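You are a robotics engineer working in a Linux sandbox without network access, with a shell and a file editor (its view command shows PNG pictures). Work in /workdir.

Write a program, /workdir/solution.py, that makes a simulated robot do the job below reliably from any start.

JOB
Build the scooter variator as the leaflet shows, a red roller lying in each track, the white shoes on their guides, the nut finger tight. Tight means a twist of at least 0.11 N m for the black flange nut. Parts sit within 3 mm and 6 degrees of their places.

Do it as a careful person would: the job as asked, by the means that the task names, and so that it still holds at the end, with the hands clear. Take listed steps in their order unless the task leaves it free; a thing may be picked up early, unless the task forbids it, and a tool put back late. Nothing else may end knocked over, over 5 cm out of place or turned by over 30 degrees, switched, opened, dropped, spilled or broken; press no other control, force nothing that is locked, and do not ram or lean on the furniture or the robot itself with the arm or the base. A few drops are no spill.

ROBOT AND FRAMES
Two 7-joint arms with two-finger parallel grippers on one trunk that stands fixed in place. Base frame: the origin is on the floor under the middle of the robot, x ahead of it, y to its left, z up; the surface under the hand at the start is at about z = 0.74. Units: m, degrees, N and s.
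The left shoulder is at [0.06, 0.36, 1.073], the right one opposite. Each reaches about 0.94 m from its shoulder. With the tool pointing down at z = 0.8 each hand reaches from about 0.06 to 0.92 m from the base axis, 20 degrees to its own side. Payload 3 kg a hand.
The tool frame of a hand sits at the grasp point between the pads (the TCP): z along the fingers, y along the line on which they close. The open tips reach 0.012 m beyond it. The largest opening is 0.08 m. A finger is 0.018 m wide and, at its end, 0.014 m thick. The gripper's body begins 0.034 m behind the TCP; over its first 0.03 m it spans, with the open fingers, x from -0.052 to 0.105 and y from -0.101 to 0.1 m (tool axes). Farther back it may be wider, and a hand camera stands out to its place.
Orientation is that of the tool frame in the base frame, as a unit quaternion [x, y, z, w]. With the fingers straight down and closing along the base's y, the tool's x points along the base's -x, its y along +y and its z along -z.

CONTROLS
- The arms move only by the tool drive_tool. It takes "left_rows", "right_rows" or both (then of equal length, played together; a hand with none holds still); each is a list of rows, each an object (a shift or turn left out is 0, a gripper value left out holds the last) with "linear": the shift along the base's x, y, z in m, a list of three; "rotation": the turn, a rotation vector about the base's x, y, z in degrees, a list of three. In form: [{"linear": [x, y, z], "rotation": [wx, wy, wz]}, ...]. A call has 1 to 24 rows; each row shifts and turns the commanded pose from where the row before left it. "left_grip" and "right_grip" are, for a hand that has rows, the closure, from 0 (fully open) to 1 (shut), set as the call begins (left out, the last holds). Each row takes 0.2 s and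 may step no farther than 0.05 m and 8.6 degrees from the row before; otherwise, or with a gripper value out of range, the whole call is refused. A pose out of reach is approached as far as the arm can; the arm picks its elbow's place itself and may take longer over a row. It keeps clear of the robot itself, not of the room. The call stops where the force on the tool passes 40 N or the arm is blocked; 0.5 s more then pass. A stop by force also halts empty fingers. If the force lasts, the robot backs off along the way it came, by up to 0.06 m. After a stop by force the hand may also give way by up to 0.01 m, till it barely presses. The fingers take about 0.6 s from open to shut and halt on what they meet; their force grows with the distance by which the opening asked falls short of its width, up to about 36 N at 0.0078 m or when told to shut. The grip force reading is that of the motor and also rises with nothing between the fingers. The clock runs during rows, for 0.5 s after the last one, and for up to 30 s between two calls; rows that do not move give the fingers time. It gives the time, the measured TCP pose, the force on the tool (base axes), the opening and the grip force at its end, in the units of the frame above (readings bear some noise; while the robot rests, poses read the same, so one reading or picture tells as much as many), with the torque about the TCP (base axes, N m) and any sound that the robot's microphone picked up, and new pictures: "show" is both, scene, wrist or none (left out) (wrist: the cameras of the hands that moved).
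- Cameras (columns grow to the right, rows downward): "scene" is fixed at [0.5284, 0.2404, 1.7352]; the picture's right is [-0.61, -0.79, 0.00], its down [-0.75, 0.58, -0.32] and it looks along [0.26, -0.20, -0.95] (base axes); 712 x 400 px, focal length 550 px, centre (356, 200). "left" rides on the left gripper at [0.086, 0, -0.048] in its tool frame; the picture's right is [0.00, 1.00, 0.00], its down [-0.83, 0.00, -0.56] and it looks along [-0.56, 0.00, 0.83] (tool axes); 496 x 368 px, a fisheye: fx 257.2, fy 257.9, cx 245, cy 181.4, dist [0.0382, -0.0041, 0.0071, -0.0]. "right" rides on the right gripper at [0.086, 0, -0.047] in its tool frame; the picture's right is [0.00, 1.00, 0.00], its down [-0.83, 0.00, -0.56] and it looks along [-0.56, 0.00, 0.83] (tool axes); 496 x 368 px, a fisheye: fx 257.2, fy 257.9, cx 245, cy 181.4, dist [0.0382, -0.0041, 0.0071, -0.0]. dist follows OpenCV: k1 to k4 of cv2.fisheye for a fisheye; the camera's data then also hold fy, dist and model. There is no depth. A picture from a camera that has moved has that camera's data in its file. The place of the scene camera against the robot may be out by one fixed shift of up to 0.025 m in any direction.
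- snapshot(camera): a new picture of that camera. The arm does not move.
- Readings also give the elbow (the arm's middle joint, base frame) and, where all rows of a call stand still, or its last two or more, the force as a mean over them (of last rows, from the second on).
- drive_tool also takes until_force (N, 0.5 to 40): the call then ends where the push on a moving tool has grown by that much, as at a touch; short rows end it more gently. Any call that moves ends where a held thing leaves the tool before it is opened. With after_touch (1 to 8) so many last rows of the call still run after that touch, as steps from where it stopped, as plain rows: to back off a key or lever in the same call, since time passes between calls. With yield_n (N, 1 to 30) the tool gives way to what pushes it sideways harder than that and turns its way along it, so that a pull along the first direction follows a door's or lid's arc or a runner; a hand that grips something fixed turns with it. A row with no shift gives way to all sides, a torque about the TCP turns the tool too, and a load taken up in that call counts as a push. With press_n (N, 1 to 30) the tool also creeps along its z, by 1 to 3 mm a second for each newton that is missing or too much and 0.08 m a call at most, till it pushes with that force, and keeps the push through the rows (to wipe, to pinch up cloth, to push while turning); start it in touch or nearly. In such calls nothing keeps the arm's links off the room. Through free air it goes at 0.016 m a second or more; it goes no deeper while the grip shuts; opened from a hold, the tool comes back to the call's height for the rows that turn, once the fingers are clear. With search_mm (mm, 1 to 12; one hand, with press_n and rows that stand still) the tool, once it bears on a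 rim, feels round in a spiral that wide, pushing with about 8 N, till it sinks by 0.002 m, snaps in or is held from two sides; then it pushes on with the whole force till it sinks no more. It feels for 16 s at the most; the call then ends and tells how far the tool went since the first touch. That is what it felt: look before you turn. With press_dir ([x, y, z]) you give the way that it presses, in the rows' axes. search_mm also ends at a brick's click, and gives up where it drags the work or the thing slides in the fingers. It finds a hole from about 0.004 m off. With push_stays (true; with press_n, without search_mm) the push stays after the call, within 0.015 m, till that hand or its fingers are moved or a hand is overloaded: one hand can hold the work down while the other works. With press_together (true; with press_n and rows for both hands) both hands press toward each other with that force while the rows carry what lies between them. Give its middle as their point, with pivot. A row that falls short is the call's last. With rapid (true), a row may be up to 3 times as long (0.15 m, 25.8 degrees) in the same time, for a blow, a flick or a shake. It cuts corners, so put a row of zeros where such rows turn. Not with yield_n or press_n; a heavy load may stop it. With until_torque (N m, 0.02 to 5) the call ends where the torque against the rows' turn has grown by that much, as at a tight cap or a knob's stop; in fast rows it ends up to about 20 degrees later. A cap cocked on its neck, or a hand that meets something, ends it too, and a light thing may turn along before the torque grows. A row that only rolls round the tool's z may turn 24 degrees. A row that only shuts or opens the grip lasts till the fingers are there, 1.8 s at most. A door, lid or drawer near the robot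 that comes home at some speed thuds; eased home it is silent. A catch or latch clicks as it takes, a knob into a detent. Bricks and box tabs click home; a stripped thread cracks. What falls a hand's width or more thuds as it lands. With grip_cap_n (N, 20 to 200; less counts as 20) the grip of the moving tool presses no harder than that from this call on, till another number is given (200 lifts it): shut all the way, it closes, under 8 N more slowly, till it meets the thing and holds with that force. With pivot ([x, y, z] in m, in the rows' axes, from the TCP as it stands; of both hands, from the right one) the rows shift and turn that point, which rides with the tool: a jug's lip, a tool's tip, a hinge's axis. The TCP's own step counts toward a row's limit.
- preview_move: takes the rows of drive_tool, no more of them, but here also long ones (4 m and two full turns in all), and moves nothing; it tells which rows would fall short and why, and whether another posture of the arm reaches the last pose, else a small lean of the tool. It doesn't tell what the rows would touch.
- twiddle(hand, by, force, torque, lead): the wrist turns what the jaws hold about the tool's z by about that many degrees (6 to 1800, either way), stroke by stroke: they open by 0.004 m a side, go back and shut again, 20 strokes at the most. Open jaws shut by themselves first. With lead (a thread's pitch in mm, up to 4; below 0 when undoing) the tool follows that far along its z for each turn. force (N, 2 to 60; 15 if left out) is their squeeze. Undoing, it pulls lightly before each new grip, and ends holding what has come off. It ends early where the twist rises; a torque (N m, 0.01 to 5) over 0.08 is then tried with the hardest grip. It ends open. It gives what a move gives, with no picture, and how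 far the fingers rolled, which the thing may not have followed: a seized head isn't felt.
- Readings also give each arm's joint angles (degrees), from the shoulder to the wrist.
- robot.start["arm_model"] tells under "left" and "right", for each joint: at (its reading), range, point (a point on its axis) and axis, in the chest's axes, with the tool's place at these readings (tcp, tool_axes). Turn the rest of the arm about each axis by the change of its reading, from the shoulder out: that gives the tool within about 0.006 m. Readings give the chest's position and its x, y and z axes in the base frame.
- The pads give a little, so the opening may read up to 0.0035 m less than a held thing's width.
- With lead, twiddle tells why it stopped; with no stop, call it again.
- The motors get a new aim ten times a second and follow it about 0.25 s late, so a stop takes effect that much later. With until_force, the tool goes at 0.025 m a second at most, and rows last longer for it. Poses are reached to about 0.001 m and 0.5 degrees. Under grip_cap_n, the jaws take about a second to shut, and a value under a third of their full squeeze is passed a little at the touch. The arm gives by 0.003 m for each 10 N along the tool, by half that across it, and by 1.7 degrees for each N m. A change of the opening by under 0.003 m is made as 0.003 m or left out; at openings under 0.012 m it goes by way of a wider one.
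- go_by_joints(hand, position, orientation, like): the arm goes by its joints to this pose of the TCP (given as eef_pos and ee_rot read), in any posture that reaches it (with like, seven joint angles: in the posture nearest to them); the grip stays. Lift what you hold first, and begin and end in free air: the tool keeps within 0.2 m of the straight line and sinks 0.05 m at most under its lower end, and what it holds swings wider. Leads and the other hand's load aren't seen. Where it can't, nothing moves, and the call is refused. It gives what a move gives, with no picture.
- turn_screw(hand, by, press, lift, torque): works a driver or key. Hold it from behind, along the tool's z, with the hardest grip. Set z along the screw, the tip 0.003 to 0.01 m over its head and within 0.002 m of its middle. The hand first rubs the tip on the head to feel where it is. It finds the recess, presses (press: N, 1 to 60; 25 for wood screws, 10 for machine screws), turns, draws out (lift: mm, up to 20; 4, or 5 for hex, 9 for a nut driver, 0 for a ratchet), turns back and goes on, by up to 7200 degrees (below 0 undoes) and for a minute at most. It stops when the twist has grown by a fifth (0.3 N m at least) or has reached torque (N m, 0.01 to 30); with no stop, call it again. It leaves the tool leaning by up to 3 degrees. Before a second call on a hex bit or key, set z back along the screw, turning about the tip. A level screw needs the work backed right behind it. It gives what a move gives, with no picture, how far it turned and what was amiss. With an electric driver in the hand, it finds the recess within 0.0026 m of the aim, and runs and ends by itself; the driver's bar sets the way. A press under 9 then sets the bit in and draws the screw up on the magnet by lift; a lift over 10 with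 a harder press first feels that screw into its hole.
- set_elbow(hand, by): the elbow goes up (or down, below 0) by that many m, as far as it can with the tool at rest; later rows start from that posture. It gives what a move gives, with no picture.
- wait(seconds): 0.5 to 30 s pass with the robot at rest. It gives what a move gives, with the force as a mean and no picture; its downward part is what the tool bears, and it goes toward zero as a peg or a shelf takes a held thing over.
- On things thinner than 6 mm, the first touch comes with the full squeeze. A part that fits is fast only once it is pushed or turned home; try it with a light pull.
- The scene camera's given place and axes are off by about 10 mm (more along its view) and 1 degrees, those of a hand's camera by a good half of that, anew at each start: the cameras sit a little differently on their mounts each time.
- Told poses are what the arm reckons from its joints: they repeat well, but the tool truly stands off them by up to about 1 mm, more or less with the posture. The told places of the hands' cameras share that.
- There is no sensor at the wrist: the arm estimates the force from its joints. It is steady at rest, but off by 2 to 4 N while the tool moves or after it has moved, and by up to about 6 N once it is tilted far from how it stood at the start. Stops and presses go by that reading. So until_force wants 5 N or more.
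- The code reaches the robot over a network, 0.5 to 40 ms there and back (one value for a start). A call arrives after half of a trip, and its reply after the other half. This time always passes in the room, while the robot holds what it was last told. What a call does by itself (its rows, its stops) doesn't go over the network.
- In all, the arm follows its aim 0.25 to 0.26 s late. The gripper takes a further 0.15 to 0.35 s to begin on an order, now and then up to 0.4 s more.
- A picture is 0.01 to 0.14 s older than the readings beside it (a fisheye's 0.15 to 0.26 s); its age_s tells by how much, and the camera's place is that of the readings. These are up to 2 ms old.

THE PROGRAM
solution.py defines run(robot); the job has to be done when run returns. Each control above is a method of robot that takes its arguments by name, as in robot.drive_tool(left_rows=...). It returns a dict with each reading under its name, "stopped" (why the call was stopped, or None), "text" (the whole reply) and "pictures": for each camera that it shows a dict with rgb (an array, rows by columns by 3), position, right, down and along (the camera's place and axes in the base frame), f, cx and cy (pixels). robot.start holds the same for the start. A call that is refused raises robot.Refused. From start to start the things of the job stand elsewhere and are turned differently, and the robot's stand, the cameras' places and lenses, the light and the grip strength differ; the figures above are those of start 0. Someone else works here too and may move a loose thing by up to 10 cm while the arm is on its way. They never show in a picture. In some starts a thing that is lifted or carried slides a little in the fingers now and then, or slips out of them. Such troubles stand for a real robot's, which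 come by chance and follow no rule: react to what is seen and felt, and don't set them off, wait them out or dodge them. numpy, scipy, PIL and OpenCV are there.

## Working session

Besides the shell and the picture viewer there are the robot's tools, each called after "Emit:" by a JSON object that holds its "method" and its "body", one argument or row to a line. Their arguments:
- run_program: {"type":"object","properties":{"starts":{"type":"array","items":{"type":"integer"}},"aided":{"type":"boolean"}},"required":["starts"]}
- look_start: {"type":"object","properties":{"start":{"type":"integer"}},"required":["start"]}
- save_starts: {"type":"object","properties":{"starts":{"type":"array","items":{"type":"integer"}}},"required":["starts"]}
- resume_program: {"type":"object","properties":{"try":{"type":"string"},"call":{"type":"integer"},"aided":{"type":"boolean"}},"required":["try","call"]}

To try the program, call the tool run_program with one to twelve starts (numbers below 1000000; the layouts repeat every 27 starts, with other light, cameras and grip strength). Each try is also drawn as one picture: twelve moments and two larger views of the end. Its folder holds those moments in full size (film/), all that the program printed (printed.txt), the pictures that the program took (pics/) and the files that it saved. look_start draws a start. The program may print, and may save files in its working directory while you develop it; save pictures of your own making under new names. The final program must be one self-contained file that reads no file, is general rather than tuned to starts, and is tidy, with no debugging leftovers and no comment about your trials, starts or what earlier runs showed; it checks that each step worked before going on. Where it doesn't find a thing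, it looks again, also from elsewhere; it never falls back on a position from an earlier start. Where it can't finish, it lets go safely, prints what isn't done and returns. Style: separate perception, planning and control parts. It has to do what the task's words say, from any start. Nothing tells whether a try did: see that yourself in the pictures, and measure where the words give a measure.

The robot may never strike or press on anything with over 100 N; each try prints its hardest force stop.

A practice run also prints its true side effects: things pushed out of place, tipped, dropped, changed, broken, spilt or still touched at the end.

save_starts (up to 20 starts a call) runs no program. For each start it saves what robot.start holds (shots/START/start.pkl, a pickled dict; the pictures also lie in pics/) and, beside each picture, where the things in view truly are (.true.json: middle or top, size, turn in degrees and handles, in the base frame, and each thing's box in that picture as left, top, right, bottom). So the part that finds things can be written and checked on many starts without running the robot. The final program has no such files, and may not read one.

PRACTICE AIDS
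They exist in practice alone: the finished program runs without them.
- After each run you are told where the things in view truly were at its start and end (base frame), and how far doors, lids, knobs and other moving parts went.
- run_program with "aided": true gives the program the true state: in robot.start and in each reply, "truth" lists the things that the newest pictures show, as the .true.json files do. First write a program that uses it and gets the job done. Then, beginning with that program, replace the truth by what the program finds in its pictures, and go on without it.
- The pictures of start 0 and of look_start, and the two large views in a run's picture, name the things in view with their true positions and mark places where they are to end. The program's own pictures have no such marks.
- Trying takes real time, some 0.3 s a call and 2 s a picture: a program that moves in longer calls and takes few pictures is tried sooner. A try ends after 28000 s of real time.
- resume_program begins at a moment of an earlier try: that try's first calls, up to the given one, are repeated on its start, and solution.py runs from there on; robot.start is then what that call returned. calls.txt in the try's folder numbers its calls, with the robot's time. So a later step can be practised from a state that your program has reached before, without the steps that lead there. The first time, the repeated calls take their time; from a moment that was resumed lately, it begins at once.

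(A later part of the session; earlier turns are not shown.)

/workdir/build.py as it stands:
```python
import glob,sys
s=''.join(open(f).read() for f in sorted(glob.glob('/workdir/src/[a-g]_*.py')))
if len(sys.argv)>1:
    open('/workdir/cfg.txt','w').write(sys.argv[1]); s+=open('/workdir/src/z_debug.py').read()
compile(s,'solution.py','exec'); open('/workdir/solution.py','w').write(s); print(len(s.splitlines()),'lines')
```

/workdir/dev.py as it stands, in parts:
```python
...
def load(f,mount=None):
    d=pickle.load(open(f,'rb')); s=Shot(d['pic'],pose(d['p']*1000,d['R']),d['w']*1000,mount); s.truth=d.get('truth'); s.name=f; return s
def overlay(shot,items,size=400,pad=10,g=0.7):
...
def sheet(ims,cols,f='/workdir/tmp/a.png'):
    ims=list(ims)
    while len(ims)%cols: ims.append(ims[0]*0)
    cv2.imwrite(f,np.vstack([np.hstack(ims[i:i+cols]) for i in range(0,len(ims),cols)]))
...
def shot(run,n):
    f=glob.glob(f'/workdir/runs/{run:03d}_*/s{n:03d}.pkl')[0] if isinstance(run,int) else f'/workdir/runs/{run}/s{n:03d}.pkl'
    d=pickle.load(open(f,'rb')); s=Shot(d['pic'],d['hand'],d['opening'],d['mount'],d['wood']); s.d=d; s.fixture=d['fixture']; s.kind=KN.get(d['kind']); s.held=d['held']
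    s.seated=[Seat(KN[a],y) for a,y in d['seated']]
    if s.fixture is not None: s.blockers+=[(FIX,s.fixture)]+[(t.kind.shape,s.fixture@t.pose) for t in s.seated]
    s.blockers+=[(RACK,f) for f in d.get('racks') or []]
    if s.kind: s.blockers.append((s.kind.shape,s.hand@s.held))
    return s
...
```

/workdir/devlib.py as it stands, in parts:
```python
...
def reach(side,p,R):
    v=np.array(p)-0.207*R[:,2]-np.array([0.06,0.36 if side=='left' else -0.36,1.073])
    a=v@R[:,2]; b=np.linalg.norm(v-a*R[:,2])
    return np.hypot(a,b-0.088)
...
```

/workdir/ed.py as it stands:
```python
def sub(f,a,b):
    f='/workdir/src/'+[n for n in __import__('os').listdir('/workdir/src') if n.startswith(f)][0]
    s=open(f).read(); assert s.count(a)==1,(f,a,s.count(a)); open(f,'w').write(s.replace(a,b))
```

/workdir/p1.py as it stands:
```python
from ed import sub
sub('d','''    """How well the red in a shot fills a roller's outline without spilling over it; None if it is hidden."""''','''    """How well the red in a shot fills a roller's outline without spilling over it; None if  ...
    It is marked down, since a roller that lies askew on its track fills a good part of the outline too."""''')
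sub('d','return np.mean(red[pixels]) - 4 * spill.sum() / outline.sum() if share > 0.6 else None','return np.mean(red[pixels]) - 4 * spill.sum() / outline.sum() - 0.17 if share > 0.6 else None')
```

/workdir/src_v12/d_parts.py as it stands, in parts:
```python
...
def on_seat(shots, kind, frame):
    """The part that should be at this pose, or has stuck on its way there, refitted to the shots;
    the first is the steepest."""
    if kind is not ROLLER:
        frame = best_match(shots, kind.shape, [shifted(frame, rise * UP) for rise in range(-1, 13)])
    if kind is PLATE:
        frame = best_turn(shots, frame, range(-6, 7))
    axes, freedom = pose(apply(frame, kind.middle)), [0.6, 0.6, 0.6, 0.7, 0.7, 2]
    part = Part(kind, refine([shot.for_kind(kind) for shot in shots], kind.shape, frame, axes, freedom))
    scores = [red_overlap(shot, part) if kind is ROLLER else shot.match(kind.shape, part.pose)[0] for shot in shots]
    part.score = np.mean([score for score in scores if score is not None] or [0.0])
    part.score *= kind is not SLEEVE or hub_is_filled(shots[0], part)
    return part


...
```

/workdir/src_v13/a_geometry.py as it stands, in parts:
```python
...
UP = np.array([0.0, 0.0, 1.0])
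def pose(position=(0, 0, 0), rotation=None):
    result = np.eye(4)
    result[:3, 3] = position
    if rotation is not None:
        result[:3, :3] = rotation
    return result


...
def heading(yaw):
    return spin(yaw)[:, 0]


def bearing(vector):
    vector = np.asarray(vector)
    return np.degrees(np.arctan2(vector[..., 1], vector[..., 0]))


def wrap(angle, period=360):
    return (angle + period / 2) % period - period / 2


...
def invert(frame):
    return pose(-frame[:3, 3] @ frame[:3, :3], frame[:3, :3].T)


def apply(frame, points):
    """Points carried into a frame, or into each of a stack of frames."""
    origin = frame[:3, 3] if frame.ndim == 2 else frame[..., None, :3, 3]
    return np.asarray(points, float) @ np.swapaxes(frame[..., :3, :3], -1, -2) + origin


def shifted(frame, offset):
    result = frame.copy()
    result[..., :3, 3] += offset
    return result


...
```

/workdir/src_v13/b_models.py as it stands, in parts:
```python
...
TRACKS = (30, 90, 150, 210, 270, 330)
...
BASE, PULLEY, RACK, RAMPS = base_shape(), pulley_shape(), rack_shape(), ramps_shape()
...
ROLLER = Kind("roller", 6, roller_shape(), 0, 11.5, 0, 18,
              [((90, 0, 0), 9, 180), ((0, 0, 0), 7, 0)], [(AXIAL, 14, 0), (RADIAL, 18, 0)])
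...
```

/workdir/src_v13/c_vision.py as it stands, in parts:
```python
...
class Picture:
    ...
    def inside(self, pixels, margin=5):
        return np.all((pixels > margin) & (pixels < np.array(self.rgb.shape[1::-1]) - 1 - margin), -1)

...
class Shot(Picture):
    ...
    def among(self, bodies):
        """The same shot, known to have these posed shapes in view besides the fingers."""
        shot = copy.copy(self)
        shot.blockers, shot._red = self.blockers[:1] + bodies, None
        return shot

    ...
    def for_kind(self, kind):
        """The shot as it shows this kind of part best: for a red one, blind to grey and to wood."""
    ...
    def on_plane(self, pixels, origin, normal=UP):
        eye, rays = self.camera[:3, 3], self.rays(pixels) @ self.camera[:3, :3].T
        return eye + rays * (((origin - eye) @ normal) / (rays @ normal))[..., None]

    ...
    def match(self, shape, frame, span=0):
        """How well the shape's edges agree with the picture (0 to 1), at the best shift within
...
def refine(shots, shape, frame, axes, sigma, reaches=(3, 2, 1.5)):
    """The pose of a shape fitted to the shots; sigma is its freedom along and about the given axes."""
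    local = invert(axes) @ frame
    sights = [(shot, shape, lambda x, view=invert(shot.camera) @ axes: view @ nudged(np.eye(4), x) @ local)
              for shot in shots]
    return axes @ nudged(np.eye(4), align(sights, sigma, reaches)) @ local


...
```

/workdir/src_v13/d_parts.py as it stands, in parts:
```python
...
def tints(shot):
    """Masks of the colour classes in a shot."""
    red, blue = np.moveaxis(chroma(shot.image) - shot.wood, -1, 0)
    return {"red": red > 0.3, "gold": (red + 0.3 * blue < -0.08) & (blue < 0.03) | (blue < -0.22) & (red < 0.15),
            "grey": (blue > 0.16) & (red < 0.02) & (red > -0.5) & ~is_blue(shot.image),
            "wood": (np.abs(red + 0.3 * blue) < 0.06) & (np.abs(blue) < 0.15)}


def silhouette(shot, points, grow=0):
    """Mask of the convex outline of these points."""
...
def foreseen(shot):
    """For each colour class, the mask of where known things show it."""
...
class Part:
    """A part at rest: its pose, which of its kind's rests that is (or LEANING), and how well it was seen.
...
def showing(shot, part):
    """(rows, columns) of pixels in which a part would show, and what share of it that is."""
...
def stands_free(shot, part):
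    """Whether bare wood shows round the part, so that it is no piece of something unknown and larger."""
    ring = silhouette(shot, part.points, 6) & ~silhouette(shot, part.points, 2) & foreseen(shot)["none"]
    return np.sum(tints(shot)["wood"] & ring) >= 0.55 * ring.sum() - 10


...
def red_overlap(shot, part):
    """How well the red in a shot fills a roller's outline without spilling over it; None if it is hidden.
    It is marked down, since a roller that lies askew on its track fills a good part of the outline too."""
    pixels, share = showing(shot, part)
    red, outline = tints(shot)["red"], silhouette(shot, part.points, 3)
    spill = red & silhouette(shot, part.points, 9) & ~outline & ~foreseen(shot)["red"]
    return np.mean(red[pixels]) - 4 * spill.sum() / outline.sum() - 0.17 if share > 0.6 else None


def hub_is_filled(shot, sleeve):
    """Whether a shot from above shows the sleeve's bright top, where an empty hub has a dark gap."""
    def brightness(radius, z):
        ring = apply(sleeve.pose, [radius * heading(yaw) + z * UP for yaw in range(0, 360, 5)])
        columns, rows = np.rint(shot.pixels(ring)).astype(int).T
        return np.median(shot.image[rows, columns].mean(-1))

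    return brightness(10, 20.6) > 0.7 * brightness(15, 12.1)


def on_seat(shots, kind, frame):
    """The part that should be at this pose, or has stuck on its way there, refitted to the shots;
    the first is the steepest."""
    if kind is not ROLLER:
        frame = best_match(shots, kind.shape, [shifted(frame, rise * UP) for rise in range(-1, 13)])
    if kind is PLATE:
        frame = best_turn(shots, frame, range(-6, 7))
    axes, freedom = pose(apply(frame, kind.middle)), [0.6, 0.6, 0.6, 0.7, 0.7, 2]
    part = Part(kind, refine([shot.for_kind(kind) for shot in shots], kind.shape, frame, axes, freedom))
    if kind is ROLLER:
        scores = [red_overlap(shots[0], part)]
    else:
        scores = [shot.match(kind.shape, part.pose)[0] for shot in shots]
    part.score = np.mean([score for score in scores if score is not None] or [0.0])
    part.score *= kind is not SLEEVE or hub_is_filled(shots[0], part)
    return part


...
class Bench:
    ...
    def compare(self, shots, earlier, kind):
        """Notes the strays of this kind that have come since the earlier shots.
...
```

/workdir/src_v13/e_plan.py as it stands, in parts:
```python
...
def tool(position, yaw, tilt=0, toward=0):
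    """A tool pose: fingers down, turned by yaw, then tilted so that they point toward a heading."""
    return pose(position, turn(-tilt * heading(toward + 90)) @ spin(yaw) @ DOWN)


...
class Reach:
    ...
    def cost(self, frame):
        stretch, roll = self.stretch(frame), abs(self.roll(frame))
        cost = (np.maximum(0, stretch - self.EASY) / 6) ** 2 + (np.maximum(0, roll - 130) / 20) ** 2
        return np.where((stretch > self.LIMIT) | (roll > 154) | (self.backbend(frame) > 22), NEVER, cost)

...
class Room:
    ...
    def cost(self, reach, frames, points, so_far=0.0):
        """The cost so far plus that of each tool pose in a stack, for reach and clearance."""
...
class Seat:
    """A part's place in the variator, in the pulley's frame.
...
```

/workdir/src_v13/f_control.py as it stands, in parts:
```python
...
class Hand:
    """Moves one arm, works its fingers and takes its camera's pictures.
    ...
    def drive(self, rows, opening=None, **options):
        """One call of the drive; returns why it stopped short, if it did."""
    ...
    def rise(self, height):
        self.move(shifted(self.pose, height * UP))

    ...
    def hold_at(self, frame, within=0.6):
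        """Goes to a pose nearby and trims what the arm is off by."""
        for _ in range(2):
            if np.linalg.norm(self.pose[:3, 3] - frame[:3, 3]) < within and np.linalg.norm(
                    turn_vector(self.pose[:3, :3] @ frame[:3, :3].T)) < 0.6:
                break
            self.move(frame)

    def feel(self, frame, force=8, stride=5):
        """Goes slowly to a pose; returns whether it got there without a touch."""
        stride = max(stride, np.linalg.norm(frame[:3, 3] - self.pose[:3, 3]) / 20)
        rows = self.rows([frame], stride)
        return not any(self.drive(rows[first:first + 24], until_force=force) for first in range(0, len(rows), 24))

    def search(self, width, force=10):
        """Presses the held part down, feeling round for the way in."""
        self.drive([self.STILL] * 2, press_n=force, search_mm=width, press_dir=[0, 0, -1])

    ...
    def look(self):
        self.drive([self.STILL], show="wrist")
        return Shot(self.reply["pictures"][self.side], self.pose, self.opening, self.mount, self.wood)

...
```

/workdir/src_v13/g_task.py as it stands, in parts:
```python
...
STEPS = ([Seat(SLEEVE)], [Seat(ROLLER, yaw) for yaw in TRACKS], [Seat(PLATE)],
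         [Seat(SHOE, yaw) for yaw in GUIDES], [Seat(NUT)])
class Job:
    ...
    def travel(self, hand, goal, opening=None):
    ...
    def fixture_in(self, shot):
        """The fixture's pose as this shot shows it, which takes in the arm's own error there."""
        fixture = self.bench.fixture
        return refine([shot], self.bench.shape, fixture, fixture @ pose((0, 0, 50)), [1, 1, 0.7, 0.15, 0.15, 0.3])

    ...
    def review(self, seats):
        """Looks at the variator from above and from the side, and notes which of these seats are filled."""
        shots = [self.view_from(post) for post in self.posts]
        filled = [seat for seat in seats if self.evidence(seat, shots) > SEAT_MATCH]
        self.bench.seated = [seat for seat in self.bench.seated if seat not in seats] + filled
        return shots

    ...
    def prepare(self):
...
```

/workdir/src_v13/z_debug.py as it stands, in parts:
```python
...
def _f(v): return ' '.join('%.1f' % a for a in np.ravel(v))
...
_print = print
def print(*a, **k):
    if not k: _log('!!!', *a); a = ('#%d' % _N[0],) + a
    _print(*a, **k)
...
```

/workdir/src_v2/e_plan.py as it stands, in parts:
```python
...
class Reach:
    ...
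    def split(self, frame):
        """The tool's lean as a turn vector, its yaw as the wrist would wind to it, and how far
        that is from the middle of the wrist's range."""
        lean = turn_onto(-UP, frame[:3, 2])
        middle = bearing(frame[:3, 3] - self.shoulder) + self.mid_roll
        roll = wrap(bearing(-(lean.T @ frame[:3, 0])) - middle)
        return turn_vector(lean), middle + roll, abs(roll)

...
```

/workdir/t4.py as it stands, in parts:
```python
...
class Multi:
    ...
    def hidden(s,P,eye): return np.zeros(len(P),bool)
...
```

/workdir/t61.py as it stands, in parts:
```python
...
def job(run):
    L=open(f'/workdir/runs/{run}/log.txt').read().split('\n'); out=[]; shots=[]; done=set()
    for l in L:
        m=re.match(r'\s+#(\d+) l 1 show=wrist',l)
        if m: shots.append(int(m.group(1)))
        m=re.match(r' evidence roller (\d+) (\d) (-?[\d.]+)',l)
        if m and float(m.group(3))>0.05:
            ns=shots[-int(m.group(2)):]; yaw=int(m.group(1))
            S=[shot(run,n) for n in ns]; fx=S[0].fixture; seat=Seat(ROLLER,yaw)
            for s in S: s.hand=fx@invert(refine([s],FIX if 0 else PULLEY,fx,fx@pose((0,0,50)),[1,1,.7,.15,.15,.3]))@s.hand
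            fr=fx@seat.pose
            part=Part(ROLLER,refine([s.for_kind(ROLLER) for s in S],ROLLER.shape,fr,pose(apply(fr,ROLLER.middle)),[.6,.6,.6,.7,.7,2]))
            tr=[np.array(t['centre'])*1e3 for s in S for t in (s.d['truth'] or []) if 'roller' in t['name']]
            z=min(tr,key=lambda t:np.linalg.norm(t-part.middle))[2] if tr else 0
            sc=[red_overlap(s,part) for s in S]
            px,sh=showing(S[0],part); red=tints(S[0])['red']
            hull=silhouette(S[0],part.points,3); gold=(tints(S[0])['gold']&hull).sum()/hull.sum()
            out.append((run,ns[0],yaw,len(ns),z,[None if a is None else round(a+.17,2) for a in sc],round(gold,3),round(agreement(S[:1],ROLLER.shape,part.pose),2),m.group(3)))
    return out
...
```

View /workdir/tmp/a.png

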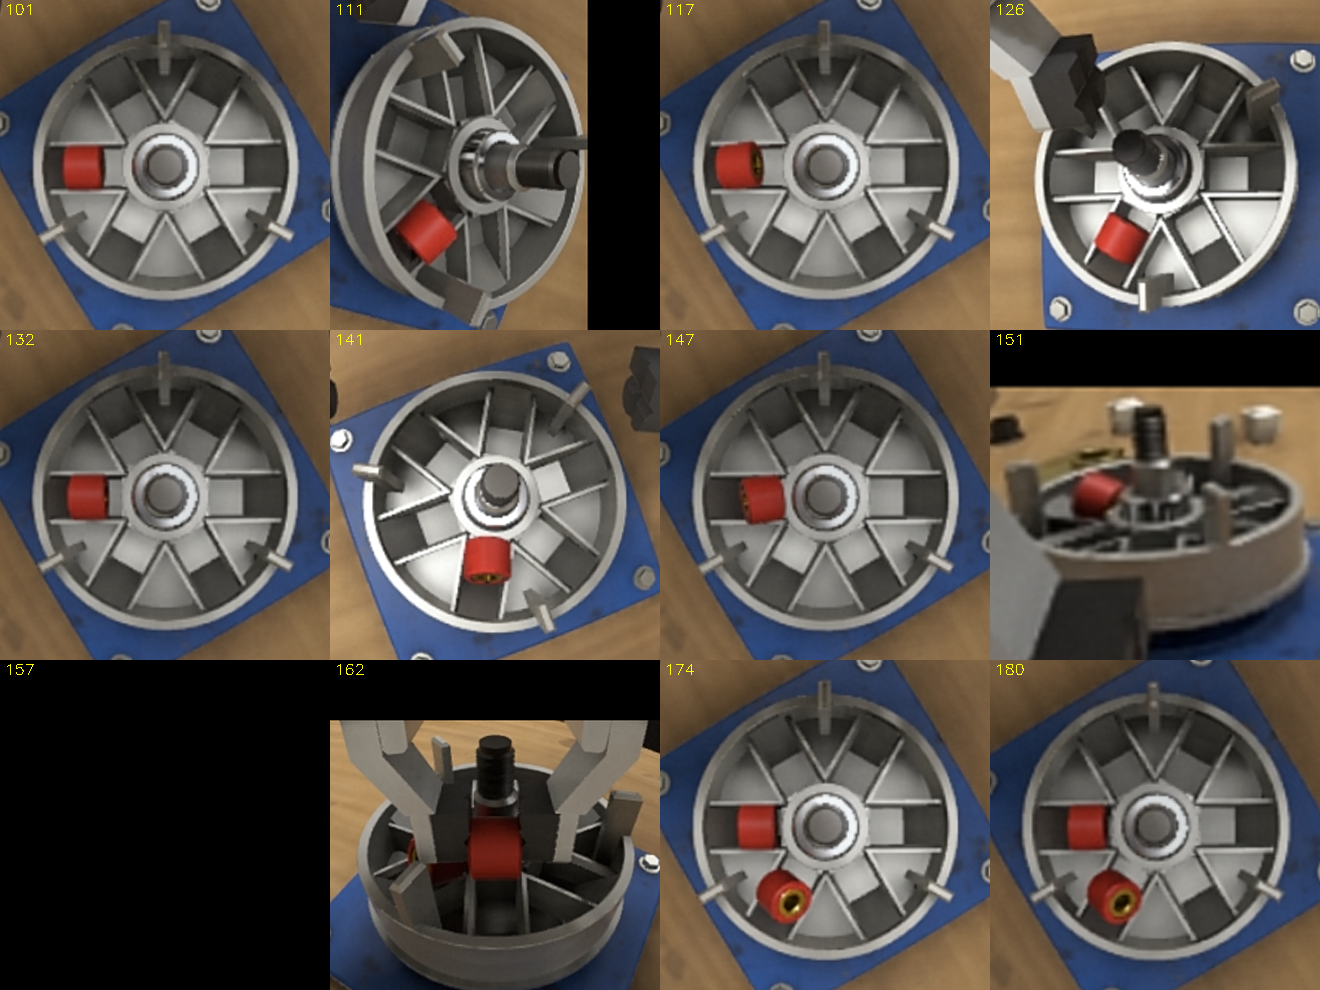

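```bash
cd /workdir; sed -i 's/float(m.group(3))>0.05/float(m.group(3))>-0.1/' t61.py; python t61.py 058 059 | cut -c1-150 | sed 's/np.float64//g' | awk 'NR<12 || /119/'; python - <<'E'
import pickle,numpy as np
R=pickle.load(open('/workdir/tmp/t61.pkl','rb'))
ok=[r for r in R if r[3]==2 and 776<r[4]<780 and float(r[8])>.4]
for y in (30,90,150,210,270,330):
    v=[r[5][1] for r in ok if r[2]==y]; n=[a for a in v if a is not None]; print(y,len(v),len(n),np.percentile(n,[0,10,50]) if n else '')
E
cat > hook10.py <<'E'
def hook(job):
    job.prepare(); hand = job.fitter; fx = job.bench.fixture
    def stray():
        s = [p for p in job.bench.parts if p.stray]
        _print('stray', *[_f(apply(invert(fx), p.middle)) + ' axis ' + ' '.join('%.2f' % a for a in p.pose[:3, 2] * np.sign(p.pose[2, 2])) for p in s], 'seated', len(job.bench.seated))
        return s and s[0]
    for opening, tips0, radius in _CFG['modes']:
        p = stray()
        if not p: break
        loc = apply(invert(fx), p.middle); yaw = min(TRACKS, key=lambda y: abs(wrap(y - bearing(loc)))); r, t = fx[:3, :3] @ heading(yaw), fx[:3, :3] @ heading(yaw + 90)
        c = fx[:3, 3] + radius * r + t * (t @ (p.middle - fx[:3, 3])) + (tips0 + 12) * UP
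        f = min([tool(c, bearing(r) + k) for k in (0, 180)], key=lambda f: hand.reach.cost(f))
        job.travel(hand, shifted(f, 45 * UP), opening); f = job.fixture_in(job.look(hand)) @ invert(fx) @ f
        hand.hold_at(shifted(f, 30 * UP)); hand.feel(shifted(f, 5 * UP), 9); hand.hold_at(shifted(f, 5 * UP)); hand.feel(f, 9, 2.5); hand.look()
        tips = lambda: hand.pose[2, 3] - fx[2, 3] - 12
        z0 = tips()
        hand.drive([Hand.STILL] * 4, 0); w = hand.opening; z1 = tips(); hand.look(); hand.feel(shifted(hand.pose, 25 * UP), 15); hand.look()
        _print('down %.1f shut %.1f w %.1f lifted w %.1f' % (z0, z1, w, hand.opening))
        if hand.opening > 5: raise SystemExit
        hand.rise(45); job.bench.compare(job.review(STEPS[1]), job.reference, ROLLER)
    stray(); raise SystemExit
E
python build.py "{'cp':'runs/059_start119/cp095.pkl','hook':'hook10.py','modes':[(28,46.5,23.5),(28,44.5,23.5),(28,42.3,23.5)]}"
```

```text
1 84 first [0.   0.   0.   0.97] gold [0. 0. 0. 0.] edge [0.   0.   0.   0.72]
   ('058_start108', 161, 270, 1, (778.0), [None], (0.0), (0.0), '0.00')
   ('058_start108', 185, 330, 1, (778.0), [None], (0.0), (0.0), '0.00')
   ('058_start109', 179, 270, 1, (778.0), [None], (0.0), (0.0), '0.00')
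   ('058_start110', 164, 270, 1, (778.0), [None], (0.0), (0.0), '0.00')
2 127 first [0.8  0.81 0.83 0.89] gold [0. 0. 0. 0.] edge [0.42 0.43 0.44 0.5 ]
   ('059_start116', 245, 210, 2, (778.0), [(0.8), None], (0.0), (0.48), '0.62')
   ('058_start108', 191, 150, 2, (778.0), [(0.81), (0.68)], (0.0), (0.52), '0.64')
   ('058_start109', 198, 150, 2, (778.0), [(0.82), (0.73)], (0.0), (0.52), '0.65')
   ('059_start120', 246, 210, 2, (778.0), [(0.82), (0.72)], (0.0), (0.6), '0.65')
('059_start119', 132, 330, 2, (785.0), [(0.2), (0.07)], (0.0), (0.3), '0.04')
('059_start119', 147, 330, 2, (787.0), [(0.83), (0.81)], (0.0), (0.44), '0.66')
('059_start119', 172, 30, 1, (785.0), [(0.17)], (0.125), (0.31), '-0.01')
('059_start119', 182, 330, 2, (785.0), [(0.86), (0.28)], (0.0), (0.59), '0.69')
('059_start119', 196, 330, 2, (785.0), [(0.87), (0.47)], (0.0), (0.45), '0.69')
('059_start119', 211, 30, 2, (785.0), [(0.48), (0.31)], (0.129), (0.21), '0.30')
('059_start119', 211, 330, 2, (785.0), [(0.84), (0.26)], (0.0), (0.53), '0.67')
('059_start119', 227, 30, 2, (785.0), [(0.39), (0.43)], (0.136), (0.06), '0.22')
('059_start119', 227, 330, 2, (785.0), [(0.86), (0.21)], (0.0), (0.49), '0.69')
('059_start119', 242, 30, 2, (785.0), [(0.37), (0.41)], (0.145), (0.06), '0.20')
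('059_start119', 242, 330, 2, (786.0), [(0.87), (0.25)], (0.0), (0.29), '0.70')
('059_start119', 257, 30, 2, (785.0), [(0.44), (0.46)], (0.139), (0.02), '0.30')
('059_start119', 257, 330, 2, (786.0), [(0.9), (0.25)], (0.0), (0.23), '0.72')
('059_start119', 273, 30, 2, (785.0), [(0.31), (0.41)], (0.139), (0.05), '0.14')
('059_start119', 273, 330, 2, (786.0), [(0.9), (0.2)], (0.0), (0.27), '0.74')
('059_start119', 287, 30, 2, (785.0), [(0.35), (0.42)], (0.128), (0.08), '0.18')
('059_start119', 287, 330, 2, (785.0), [(0.87), (0.28)], (0.0), (0.29), '0.71')
('059_start119', 302, 30, 2, (785.0), [(0.36), (0.45)], (0.126), (0.03), '0.21')
('059_start119', 302, 330, 2, (785.0), [(0.9), (0.29)], (0.0), (0.36), '0.73')
('059_start119', 318, 30, 2, (785.0), [(0.2), (0.39)], (0.138), (0.12), '0.00')
('059_start119', 318, 330, 2, (785.0), [(0.9), (0.24)], (0.0), (0.31), '0.74')
30 24 24 [0.69 0.72 0.79]
90 23 23 [0.76  0.802 0.97 ]
150 17 17 [0.65  0.666 0.7  ]
210 15 13 [0.67  0.682 0.71 ]
270 29 9 [0.72  0.744 0.77 ]
330 19 19 [0.65  0.678 0.7  ]
2487 lines
```

Emit:
{"method": "resume_program", "body": {
  "try": "059_start119",
  "call": 95,
  "aided": true
}}

```text
start 119: the program ran to its end; ended at 248 s after 41 calls; force stops 0; side effects: va roller2 is still touched; picture: runs/060_start119/film.png
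truly, at the start (base frame, m): pulley sleeve middle [0.656, -0.046, 0.761], turned -60.0 degrees; ramp plate middle [0.831, -0.108, 0.747], turned -80.0 degrees; red roller weight middle [0.755, 0.38, 0.757], turned -90.0 degrees; red roller weight middle [0.747, 0.33, 0.757], turned -91.0 degrees; red roller weight middle [0.755, 0.28, 0.757], turned -90.0 degrees; red roller weight middle [0.855, 0.38, 0.757], turned -90.0 degrees; red roller weight middle [0.855, 0.33, 0.757], turned -90.0 degrees; red roller weight middle [0.855, 0.28, 0.757], turned -90.0 degrees; white guide shoe middle [0.746, -0.162, 0.749], turned 25.0 degrees; white guide shoe middle [0.823, -0.194, 0.749], turned 22.0 degrees; white guide shoe middle [0.689, -0.29, 0.749], turned 5.0 degrees; black flange nut middle [0.898, -0.203, 0.746], turned -91.0 degrees; black damper rubber middle [0.685, -0.492, 0.754], turned -90.0 degrees
truly, at the end (base frame, m): pulley sleeve middle [0.785, 0.06, 0.773], turned 120.0 degrees; ramp plate middle [0.831, -0.108, 0.747], turned -80.0 degrees; red roller weight middle [0.755, 0.38, 0.757], turned -90.0 degrees; red roller weight middle [0.747, 0.33, 0.757], turned -91.0 degrees; red roller weight middle [0.812, 0.043, 0.811], turned -124.0 degrees; red roller weight middle [0.855, 0.38, 0.757], turned -90.0 degrees; red roller weight middle [0.855, 0.33, 0.757], turned -90.0 degrees; red roller weight middle [0.855, 0.28, 0.757], turned -90.0 degrees; white guide shoe middle [0.746, -0.162, 0.749], turned 25.0 degrees; white guide shoe middle [0.823, -0.194, 0.749], turned 22.0 degrees; white guide shoe middle [0.689, -0.29, 0.749], turned 5.0 degrees; black flange nut middle [0.898, -0.203, 0.746], turned -91.0 degrees; leaflet middle [1.082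, 0.171, 0.873], turned -102.0 degrees; black damper rubber middle [0.685, -0.492, 0.754], turned -90.0 degrees; black damper rubber middle [0.685, -0.577, 0.754], turned -90.0 degrees; black damper rubber middle [0.81, -0.492, 0.754], turned -90.0 degrees
stray 27.9 -16.4 43.7 axis 0.90 -0.43 0.12 seated 1
down 53.0 shut 53.8 w 0.0 lifted w 0.0
stray 28.1 -16.3 43.8 axis 0.90 -0.42 0.11 seated 1
down 48.3 shut 48.3 w 15.6 lifted w 15.6
```

```bash
cd /workdir; cut -c1-200 runs/060_start119/log.txt | grep -v "evidence\|known" | tail -38; cat > t64.py <<'E'
from dev import *
import sys
ims=[]
for a in sys.argv[1:]:
    run,n=a.split(':')[:2]; s=shot(run,int(n)); fx=s.fixture; yaw=int(a.split(':')[2]); fr=fx@Seat(ROLLER,yaw).pose
    ims.append(overlay(s,[(ROLLER.shape,fr)],330,45))
sheet(ims,4)
E
python t64.py 059_start119:147:330 059_start119:149:330 059_start119:182:330 059_start119:184:330 $(ls runs/060_start119/s1*.pkl | sed 's/.*s\([0-9]*\).pkl/060_start119:\1:330/' | tail -12 | sed -n '2,5p;9,12p')
```

```text
  #105 l 1 show=wrist | 804.3 49.3 843.8 F -1.1 0.2 0.0 w28.2  
 fixture 0.1 -0.1 -0.1 / 0.0 0.0 0.0 0.84
  #106 l 2 | 804.2 48.1 828.9 F -0.9 0.2 0.6 w28.2  
  #107 l 2 | 804.1 48.2 828.8 F -0.7 0.2 0.4 w28.2  
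  #108 l 7 til_force=9 | 802.8 49.1 803.8 F -0.4 0.4 0.7 w28.2  
  #109 l 2 | 802.8 49.1 803.7 F -0.4 0.4 0.7 w28.2  
  #110 l 2 | 803.7 48.9 805.1 F -0.7 -0.1 0.4 w28.2  
  #111 l 4 til_force=9 | 803.6 48.9 805.3 F -0.8 -0.1 0.4 w28.2  
  #112 l 1 show=wrist | 803.6 48.9 805.2 F -0.7 -0.1 0.4 w28.2  
  #113 l 4 left_grip=1.0 | 803.8 48.9 806.0 F -0.4 0.0 1.2 w0.0  
  #114 l 1 show=wrist | 803.8 48.9 806.0 F -0.4 0.0 1.3 w0.0  
  #115 l 7 til_force=15 | 803.6 48.8 830.3 F 0.4 0.0 -0.2 w0.0  
  #116 l 1 show=wrist | 803.7 48.8 830.4 F 0.3 -0.1 -0.2 w0.0  
  #117 l 3 | 803.8 49.1 875.6 F -0.5 -1.4 0.5 w0.0  
  #118 l 18 left_grip=0.0 | 763.8 25.4 871.9 F 0.5 1.7 0.9 w80.1  
  #119 l 1 show=wrist | 763.8 25.3 872.0 F 0.5 1.6 0.9 w80.1  
 fixture 0.2 0.5 -0.1 / -0.0 0.0 -0.0 0.82
  #120 l 9 left_grip=0.0 | 783.2 59.3 866.8 F -0.8 -0.5 0.3 w80.1  
  #121 l 1 show=wrist | 783.1 59.0 867.0 F -1.1 -0.5 0.5 w80.1  
 fixture -0.1 0.0 0.0 / 0.0 0.0 0.0 0.81
 seen roller -1 812.7 43.6 784.0 0.74 true 0.3 0.4 1.0 yaw 61
compared
  #122 l 12 left_grip=0.65 | 804.3 48.2 842.1 F -0.4 0.4 0.4 w27.6  
  #123 l 1 show=wrist | 804.3 48.5 841.8 F -0.4 0.4 0.4 w27.6  
 fixture 0.1 -0.0 0.1 / -0.0 0.0 -0.0 0.82
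  #124 l 2 | 804.2 48.4 826.4 F -1.1 -0.1 0.0 w27.6  
  #125 l 2 | 804.2 48.4 826.3 F -1.1 -0.1 0.0 w27.6  
  #126 l 6 til_force=9 | 803.0 49.1 811.9 F -0.1 0.3 0.6 w27.6  
  #127 l 2 | 802.9 48.9 808.7 F -1.1 0.0 1.8 w27.6  
  #128 l 2 | 803.0 49.1 806.7 F -1.1 -0.6 -0.1 w27.6  
  #129 l 2 | 802.7 49.2 805.1 F -0.2 0.7 0.4 w27.6  
  #130 l 2 | 802.5 49.3 804.0 F -1.2 0.4 0.7 w27.6  
  #131 l 5 til_force=9 | 801.7 48.7 800.6 F -2.0 0.5 1.0 w27.6  
  #132 l 1 show=wrist | 801.7 48.7 800.5 F -2.0 0.4 1.0 w27.6  
  #133 l 4 left_grip=1.0 | 801.9 49.1 800.5 F 0.7 1.5 0.6 w15.6  
  #134 l 1 show=wrist | 801.9 49.1 800.6 F 0.7 1.8 0.6 w15.6  
  #135 l 7 til_force=15 | 801.8 49.0 825.7 F 0.2 -0.1 0.1 w15.6  
  #136 l 1 show=wrist | 801.8 49.0 825.7 F 0.3 -0.1 0.1 w15.6  
```

View /workdir/tmp/a.png

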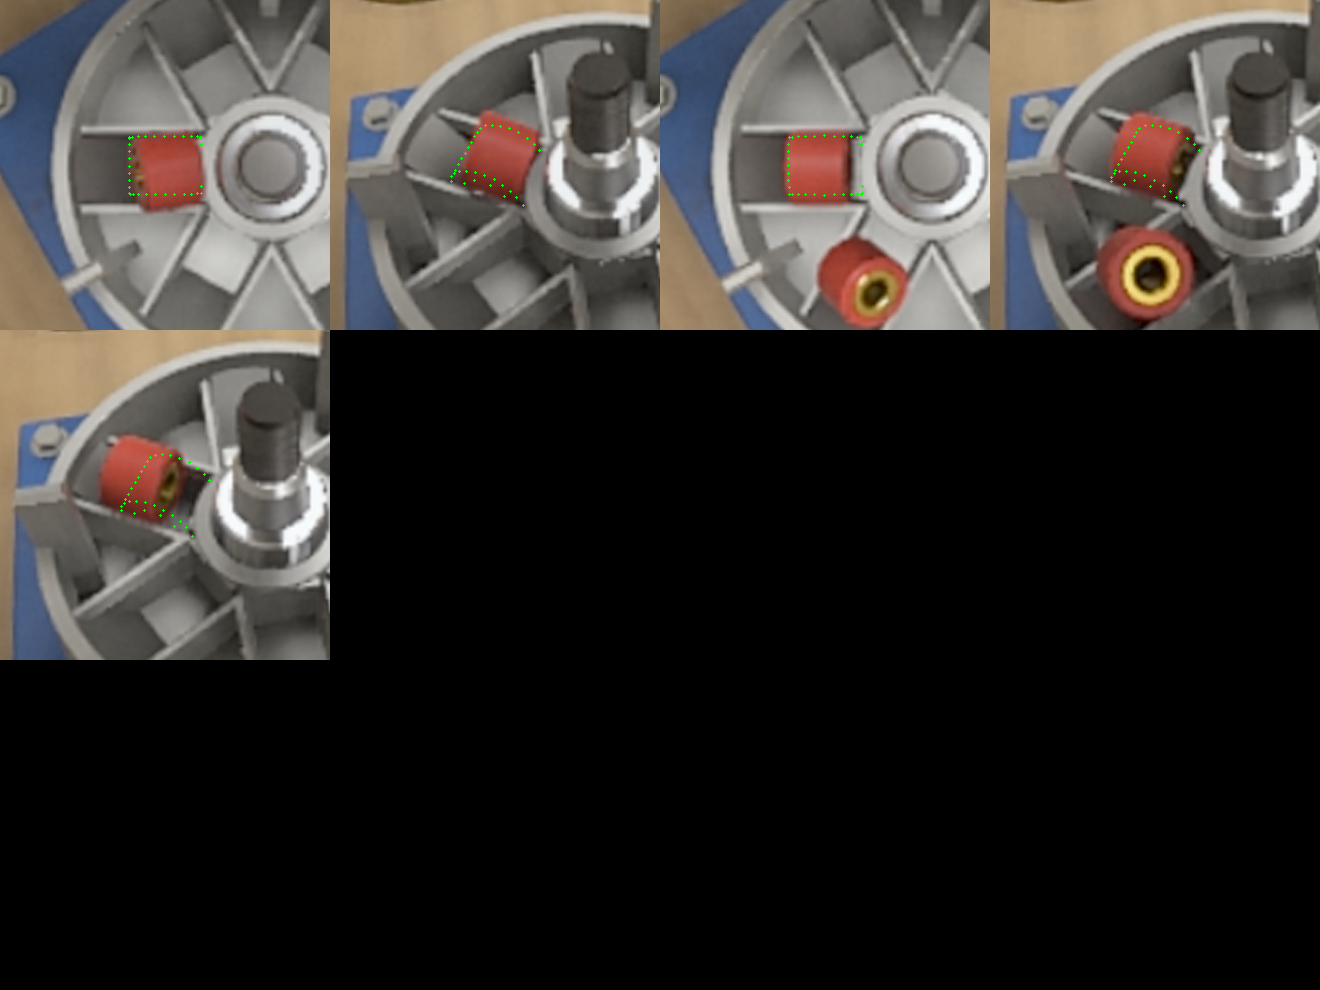

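```bash
cd /workdir; cat > t65.py <<'E'
from dev import *
import sys,re,os
from multiprocessing import Pool
def ov(shot,part,m):
    pixels, share = showing(shot, part)
    red, outline = tints(shot)["red"], silhouette(shot, part.points, m)
    spill = red & silhouette(shot, part.points, 9) & ~outline & ~foreseen(shot)["red"]
    return (np.mean(red[pixels]), spill.sum() / outline.sum()) if share > 0.6 else (np.nan,np.nan)
def job(run):
    L=open(f'/workdir/runs/{run}/log.txt').read().split('\n'); out=[]; shots=[]
    for l in L:
        m=re.match(r'\s+#(\d+) l 1 show=wrist',l)
        if m: shots.append(int(m.group(1)))
        m=re.match(r' evidence roller (\d+) (\d) (-?[\d.]+)',l)
        if m and float(m.group(3))>0.05:
            ns=shots[-int(m.group(2)):]; yaw=int(m.group(1))
            S=[shot(run,n) for n in ns]; fx=S[0].fixture; seat=Seat(ROLLER,yaw)
            for s in S: s.hand=fx@invert(refine([s],PULLEY,fx,fx@pose((0,0,50)),[1,1,.7,.15,.15,.3]))@s.hand
            fr=fx@seat.pose
            part=Part(ROLLER,refine([s.for_kind(ROLLER) for s in S],ROLLER.shape,fr,pose(apply(fr,ROLLER.middle)),[.6,.6,.6,.7,.7,2]))
            tr=[np.array(t['centre'])*1e3 for s in S for t in (s.d['truth'] or []) if 'roller' in t['name']]
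            z=min(tr,key=lambda t:np.linalg.norm(t-part.middle))[2] if tr else 785
            s=S[0]; red=tints(s)['red']&silhouette(s,part.points,7); r,c=np.nonzero(red)
            P=apply(invert(part.pose),s.on_plane(np.c_[c,r],part.middle+3*UP)); near=np.hypot(P[:,0],P[:,1])<6
            w=np.diff(np.percentile(P[near,2],(2,98)))[0] if near.sum()>5 else 0
            out.append((run,ns[0],yaw,len(ns),z,[ov(S[0],part,k) for k in (0,1,2,3)],w,[(t.kind.name,t.yaw) for t in S[0].seated].count(('roller',yaw))))
    return out
if __name__=='__main__':
    runs=[os.path.basename(d) for a in sys.argv[1:] for d in sorted(glob.glob('/workdir/runs/'+a+'_*'))]
    R=sum(Pool(2).map(job,runs),[]); pickle.dump(R,open('tmp/t65.pkl','wb'))
    for n in (1,2):
        ok=[r for r in R if r[3]==n and 776<r[4]<780]; A=np.array([r[5] for r in ok])
        print(n,len(ok),'fill',np.nanpercentile(A[:,0,0],[0,1,50]),*['spill%d %s'%(k,np.nanpercentile(A[:,k,1],[50,99,100]).round(3)*100) for k in range(4)],'w',np.percentile([r[6] for r in ok],[0,50,99,100]))
    for r in R:
        if not 776<r[4]<780: print(r[:5],'%.2f'%r[5][0][0],np.array(r[5])[:,1]*100,'%.1f'%r[6],r[7])
E
python t65.py 048 049 051 054 058 059 | sed 's/np.float64//g'; grep -n "def silhouette" -A9 src/d_parts.py
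```

```text
1 127 fill [0.92 0.93 0.98] spill0 [ 5.5 10.4 11.6] spill1 [0.7 4.7 5.9] spill2 [0.  3.6 4.2] spill3 [0.  1.6 2.8] w [14.14 15.2  15.75 15.77]
2 261 fill [0.79 0.8  0.89] spill0 [0.  0.  1.4] spill1 [0. 0. 0.] spill2 [0. 0. 0.] spill3 [0. 0. 0.] w [13.04 14.49 15.16 15.17]
('049_start90', 110, 30, 2, (785.0)) 0.47 [42.49 30.   20.75 13.18] 19.2 0
('051_start90', 110, 30, 2, (785.0)) 0.48 [40.   27.34 17.69 10.35] 19.2 0
('051_start90', 197, 30, 2, (785.0)) 0.63 [27.21 15.07  9.56  5.13] 19.4 0
('051_start90', 323, 330, 1, (785.0)) 0.72 [31.66 23.42 17.47 11.75] 20.3 1
('051_start90', 325, 330, 2, (785.0)) 0.52 [20.88 17.96 14.41  7.61] 19.3 1
('051_start90', 333, 330, 2, (785.0)) 0.51 [40.81 26.93 16.23  9.01] 19.3 0
('051_start90', 348, 330, 2, (785.0)) 0.66 [27.12 14.81  7.77  4.2 ] 19.9 0
('051_start90', 365, 330, 2, (785.0)) 0.60 [9.17 7.84 5.64 4.59] 19.3 1
('051_start90', 380, 330, 2, (785.0)) 0.72 [24.4  20.88 18.33 11.59] 19.2 1
('051_start90', 400, 330, 2, (785.0)) 0.72 [39.86 24.89 16.34  9.24] 19.8 0
('054_start90', 110, 30, 2, (785.0)) 0.47 [43.48 28.55 20.69 12.58] 19.3 0
('054_start90', 120, 30, 2, (785.0)) 0.51 [40.35 25.59 16.62  8.59] 19.4 0
('054_start90', 130, 30, 2, (785.0)) 0.67 [23.68 12.43  6.64  3.52] 19.4 0
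('059_start119', 147, 330, 2, (787.0)) 0.86 [13.1   6.68  3.04  0.92] 16.9 0
('059_start119', 182, 330, 2, (785.0)) 0.86 [0. 0. 0. 0.] 16.5 1
('059_start119', 196, 330, 2, (785.0)) 0.87 [0. 0. 0. 0.] 16.5 1
('059_start119', 211, 30, 2, (785.0)) 0.66 [28.6  15.17  8.47  4.51] 19.8 0
('059_start119', 211, 330, 2, (785.0)) 0.86 [0.71 0.6  0.52 0.46] 16.5 1
('059_start119', 227, 30, 2, (785.0)) 0.59 [33.85 20.74 10.26  4.92] 19.8 0
('059_start119', 227, 330, 2, (785.0)) 0.87 [0.34 0.29 0.26 0.22] 17.1 1
('059_start119', 242, 30, 2, (785.0)) 0.57 [32.94 21.65 11.4   5.13] 19.8 0
('059_start119', 242, 330, 2, (786.0)) 0.87 [0. 0. 0. 0.] 17.1 1
('059_start119', 257, 30, 2, (785.0)) 0.62 [33.93 19.64 10.3   4.37] 20.0 0
('059_start119', 257, 330, 2, (786.0)) 0.92 [1.83 1.56 1.36 0.59] 16.6 1
('059_start119', 273, 30, 2, (785.0)) 0.56 [36.59 21.68 11.35  6.21] 19.5 0
('059_start119', 273, 330, 2, (786.0)) 0.92 [0.88 0.75 0.66 0.57] 17.2 1
('059_start119', 287, 30, 2, (785.0)) 0.58 [35.69 21.44 11.04  5.62] 19.7 0
('059_start119', 287, 330, 2, (785.0)) 0.87 [0.18 0.15 0.13 0.11] 16.5 1
('059_start119', 302, 30, 2, (785.0)) 0.60 [37.52 22.78 12.34  6.03] 19.8 0
('059_start119', 302, 330, 2, (785.0)) 0.90 [0. 0. 0. 0.] 16.5 1
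('059_start119', 318, 330, 2, (785.0)) 0.90 [0. 0. 0. 0.] 16.5 1
37:def silhouette(shot, points, grow=0):
38-    """Mask of the convex outline of these points."""
39-    mask = np.zeros(shot.rgb.shape[:2], np.uint8)
40-    hull = cv2.convexHull(np.rint(np.clip(shot.pixels(points), -2000, 2000)).astype(np.int32))
41-    cv2.fillConvexPoly(mask, hull, 1)
42-    if grow:
43-        cv2.polylines(mask, [hull], True, 1, 2 * grow)
44-    return mask > 0
45-
46-
```

```bash
cd /workdir; python - <<'E'
from ed import sub
sub('d','''; None if it is hidden.
    It is marked down, since a roller that lies askew on its track fills a good part of the outline too."""''','''; None if it is hidden."""''')
sub('d',''' / outline.sum() - 0.17 if''',''' / outline.sum() if''')
sub('d','''def hub_is_filled(''','''def red_width(shot, roller):
    """How far the red reaches across a roller's track in a shot from above. One that lies askew is wider."""
    steps, axis = np.arange(-13, 13, 0.2), roller.pose[:3, 2]
    lines = [roller.middle + 9 * UP + aside * np.cross(UP, axis) + np.outer(steps, axis) for aside in (-4, 0, 4)]
    columns, rows = np.rint(shot.pixels(np.array(lines))).astype(int).T
    red = tints(shot)["red"][rows.clip(0, shot.rgb.shape[0] - 1), columns.clip(0, shot.rgb.shape[1] - 1)]
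    return max(np.ptp(steps[hits]) if hits.any() else 0 for hits in red.T)


def hub_is_filled(''')
sub('d','''    if kind is ROLLER:
        scores = [red_overlap(shots[0], part)]
    else:
        scores = [shot.match(kind.shape, part.pose)[0] for shot in shots]
''','''    scores = [red_overlap(shot, part) if kind is ROLLER else shot.match(kind.shape, part.pose)[0] for shot in shots]
''')
sub('d','''hub_is_filled(shots[0], part)
''','''hub_is_filled(shots[0], part)
    part.score *= kind is not ROLLER or red_width(shots[0], part) < 16
''')
E
sed -i 's/w=np.diff.*/w=red_width(s,part)/' t65.py; python t65.py 048 049 051 054 058 059 | sed 's/np.float64//g' | awk 'NR<3 {print; next} {printf "%s ", $(NF-1)}'
```

```text
1 127 fill [0.92 0.93 0.98] spill0 [ 5.5 10.4 11.6] spill1 [0.7 4.7 5.9] spill2 [0.  3.6 4.2] spill3 [0.  1.6 2.8] w [14.2  15.2  18.17 19.6 ]
2 261 fill [0.79 0.8  0.89] spill0 [0.  0.  1.4] spill1 [0. 0. 0.] spill2 [0. 0. 0.] spill3 [0. 0. 0.] w [13.2 14.6 15.4 15.6]
19.0 19.0 19.0 21.0 19.6 19.8 19.8 19.2 19.8 19.8 19.8 19.6 19.2 17.0 16.4 16.4 20.2 16.4 20.0 17.0 20.4 17.0 20.4 17.2 19.8 17.2 20.4 16.4 20.0 16.4 16.4 
```

```bash
cd /workdir; python - <<'E'
import re
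from ed import sub
s=open('src/d_parts.py').read(); a=s.index('def red_width('); b=s.index('def hub_is_filled(')
s=s[:a]+'''def lies_in_line(shot, roller):
    """Whether the red in a shot from above is longer along a roller's track than across it, as it is
    unless the roller lies askew on the track's walls."""
    def extent(direction):
        steps = np.arange(-12, 12, 0.2)
        pixels = np.rint(shot.pixels(roller.middle + 4 * UP + np.outer(steps, direction))).astype(int)
        columns, rows = pixels[shot.inside(pixels)].T
        red = steps[shot.inside(pixels)][tints(shot)["red"][rows, columns]]
        return np.ptp(red) if len(red) else 0

    return extent(np.cross(UP, roller.pose[:3, 2])) - extent(roller.pose[:3, 2])


'''+s[b:]
open('src/d_parts.py','w').write(s)
E
sed -i 's/w=red_width(s,part)/w=lies_in_line(s,part)/; s/\[0,50,99,100\]/[0,1,5,50,100]/' t65.py; python t65.py 048 049 051 054 058 059 | sed 's/np.float64//g' | awk 'NR<3 {print; next} {printf "%s ", $(NF-1)}'
```

```text
1 127 fill [0.92 0.93 0.98] spill0 [ 5.5 10.4 11.6] spill1 [0.7 4.7 5.9] spill2 [0.  3.6 4.2] spill3 [0.  1.6 2.8] w [3.4  3.85 4.4  5.6  7.  ]
2 261 fill [0.79 0.8  0.89] spill0 [0.  0.  1.4] spill1 [0. 0. 0.] spill2 [0. 0. 0.] spill3 [0. 0. 0.] w [0.  0.2 0.2 1.4 2.8]
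-2.4 -2.4 -1.6 1.2 -2.2 -2.6 -1.6 -1.2 -1.4 -1.6 -3.0 -2.2 7.8 -1.4 -0.4 -0.2 -2.2 -0.4 -3.0 -1.0 -2.6 -2.6 -2.4 -1.0 -2.6 -1.2 -2.0 -0.4 -2.0 0.4 -0.4 
```

```bash
cd /workdir; python - <<'E'
from ed import sub
s=open('src/d_parts.py').read(); a=s.index('def lies_in_line('); b=s.index('def hub_is_filled(')
open('src/d_parts.py','w').write(s[:a]+s[b:])
sub('d','''    part.score *= kind is not ROLLER or red_width(shots[0], part) < 16
''','')
sub('d','''silhouette(shot, part.points, 3)
    spill''','''silhouette(shot, part.points, 2)
    spill''')
sub('d','''    part.score = np.mean([score for score in scores if score is not None] or [0.0])
''','''    part.score = (min if kind is ROLLER else np.mean)([score for score in scores if score is not None] or [0.0])
''')
sub('d','''    the first is the steepest."""''','''    the first is the steepest. A roller that lies askew on its track can look right from one side."""''')
E
sed -i 's/w=lies_in_line(s,part)/w=on_seat(S,ROLLER,fr).score/' t65.py; python t65.py 048 049 051 054 058 059 | sed 's/np.float64//g' | awk 'NR<3 {print; next} {printf "%s ", $(NF-1)}'; python - <<'E'
import pickle,numpy as np
R=pickle.load(open('/workdir/tmp/t65.pkl','rb'))
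ok=sorted([r for r in R if r[3]==2 and 776<r[4]<780],key=lambda r:r[6])
print([(r[0],r[2],round(r[6],2)) for r in ok[:8]])
E
```

```text
1 127 fill [0.92 0.93 0.98] spill0 [ 5.5 10.4 11.6] spill1 [0.7 4.7 5.9] spill2 [0.  3.6 4.2] spill3 [0.  1.6 2.8] w [0.79 0.85 0.91 0.97 1.  ]
2 261 fill [0.79 0.8  0.89] spill0 [0.  0.  1.4] spill1 [0. 0. 0.] spill2 [0. 0. 0.] spill3 [0. 0. 0.] w [0.57 0.64 0.67 0.78 0.92]
-0.4 -0.2 0.2 0.0 -0.1 -0.1 0.3 0.4 -0.0 0.1 -0.4 -0.2 0.4 0.7 0.1 0.4 0.2 0.1 0.2 0.0 0.1 0.0 0.2 0.0 0.1 -0.1 0.1 0.1 0.1 0.1 0.0 [('048_start87', 90, np.float64(0.57)), ('059_start117', 150, np.float64(0.64)), ('048_start86', 150, np.float64(0.64)), ('048_start67', 150, np.float64(0.65)), ('059_start118', 150, np.float64(0.65)), ('059_start118', 330, np.float64(0.65)), ('048_start86', 90, np.float64(0.65)), ('049_start89', 150, np.float64(0.66))]
```

```bash
cd /workdir; cat > t66.py <<'E'
from dev import *
import sys,re
ims=[]
for d in sorted(glob.glob('/workdir/runs/048_*'))+sorted(glob.glob('/workdir/runs/058_*')):
    L=open(d+'/log.txt').read(); n=int(re.search(r'=== fit ramp plate \d+ call (\d+)',L).group(1)); run=d.split('/')[-1]
    S=[shot(run,k) for k in (n-2,n)]; fx=S[0].fixture
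    for s in S: s.hand=fx@invert(refine([s],PULLEY,fx,fx@pose((0,0,50)),[1,1,.7,.15,.15,.3]))@s.hand
    full=[on_seat(S,ROLLER,fx@Seat(ROLLER,y).pose).score for y in TRACKS]
    E=[s.among([b for b in s.blockers[1:] if b[0] is not ROLLER.shape]) for s in S]
    print(run,np.array(full),np.array([on_seat(E,ROLLER,fx@Seat(ROLLER,y).pose).score for y in TRACKS]))
    if run in('048_start87','058_start108'): ims+=[overlay(s,[(ROLLER.shape,fx@Seat(ROLLER,y).pose) for y in TRACKS],330,15) for s in S]
sheet(ims,4)
E
python t66.py
```

```text
048_start67 [0.71 0.88 0.65 0.68 0.88 0.68] [0.7  0.88 0.56 0.42 0.88 0.38]
048_start81 [0.89 0.67 0.69 0.81 0.76 0.68] [0.87 0.67 0.4  0.65 0.63 0.38]
048_start82 [0.9  0.68 0.71 0.84 0.71 0.82] [0.89 0.54 0.41 0.84 0.39 0.82]
048_start83 [0.74 0.92 0.69 0.73 0.89 0.73] [0.73 0.88 0.63 0.4  0.89 0.37]
048_start84 [0.72 0.84 0.69 0.71 0.9  0.69] [0.72 0.83 0.65 0.38 0.9  0.34]
048_start85 [0.87 0.74 0.76 0.79 0.71 0.87] [0.87 0.62 0.38 0.79 0.38 0.86]
048_start86 [0.9  0.65 0.64 0.79 0.68 0.8 ] [0.9  0.57 0.39 0.79 0.38 0.8 ]
048_start87 [0.79 0.57 0.7  0.72 0.9  0.71] [0.78 0.56 0.59 0.46 0.89 0.39]
058_start108 [0.8  0.89 0.67 0.72 0.89 0.7 ] [0.77 0.89 0.59 0.42 0.89 0.3 ]
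058_start109 [0.88 0.75 0.71 0.82 0.75 0.68] [0.88 0.73 0.42 0.62 0.58 0.42]
058_start110 [0.73 0.88 0.66 0.67 0.86 0.68] [0.72 0.87 0.59 0.42 0.86 0.34]
058_start111 [0.73 0.91 0.77 0.71 0.92 0.75] [0.63 0.91 0.77 0.39 0.92 0.41]
058_start112 [0.74 0.87 0.67 0.71 0.87 0.7 ] [0.74 0.87 0.61 0.43 0.87 0.38]
058_start113 [0.73 0.91 0.81 0.7  0.9  0.77] [0.65 0.91 0.81 0.36 0.9  0.32]
058_start114 [0.9  0.75 0.7  0.85 0.76 0.73] [0.88 0.74 0.32 0.84 0.42 0.68]
058_start94 [0.68 0.9  0.79 0.7  0.92 0.77] [0.56 0.87 0.78 0.35 0.91 0.49]
```

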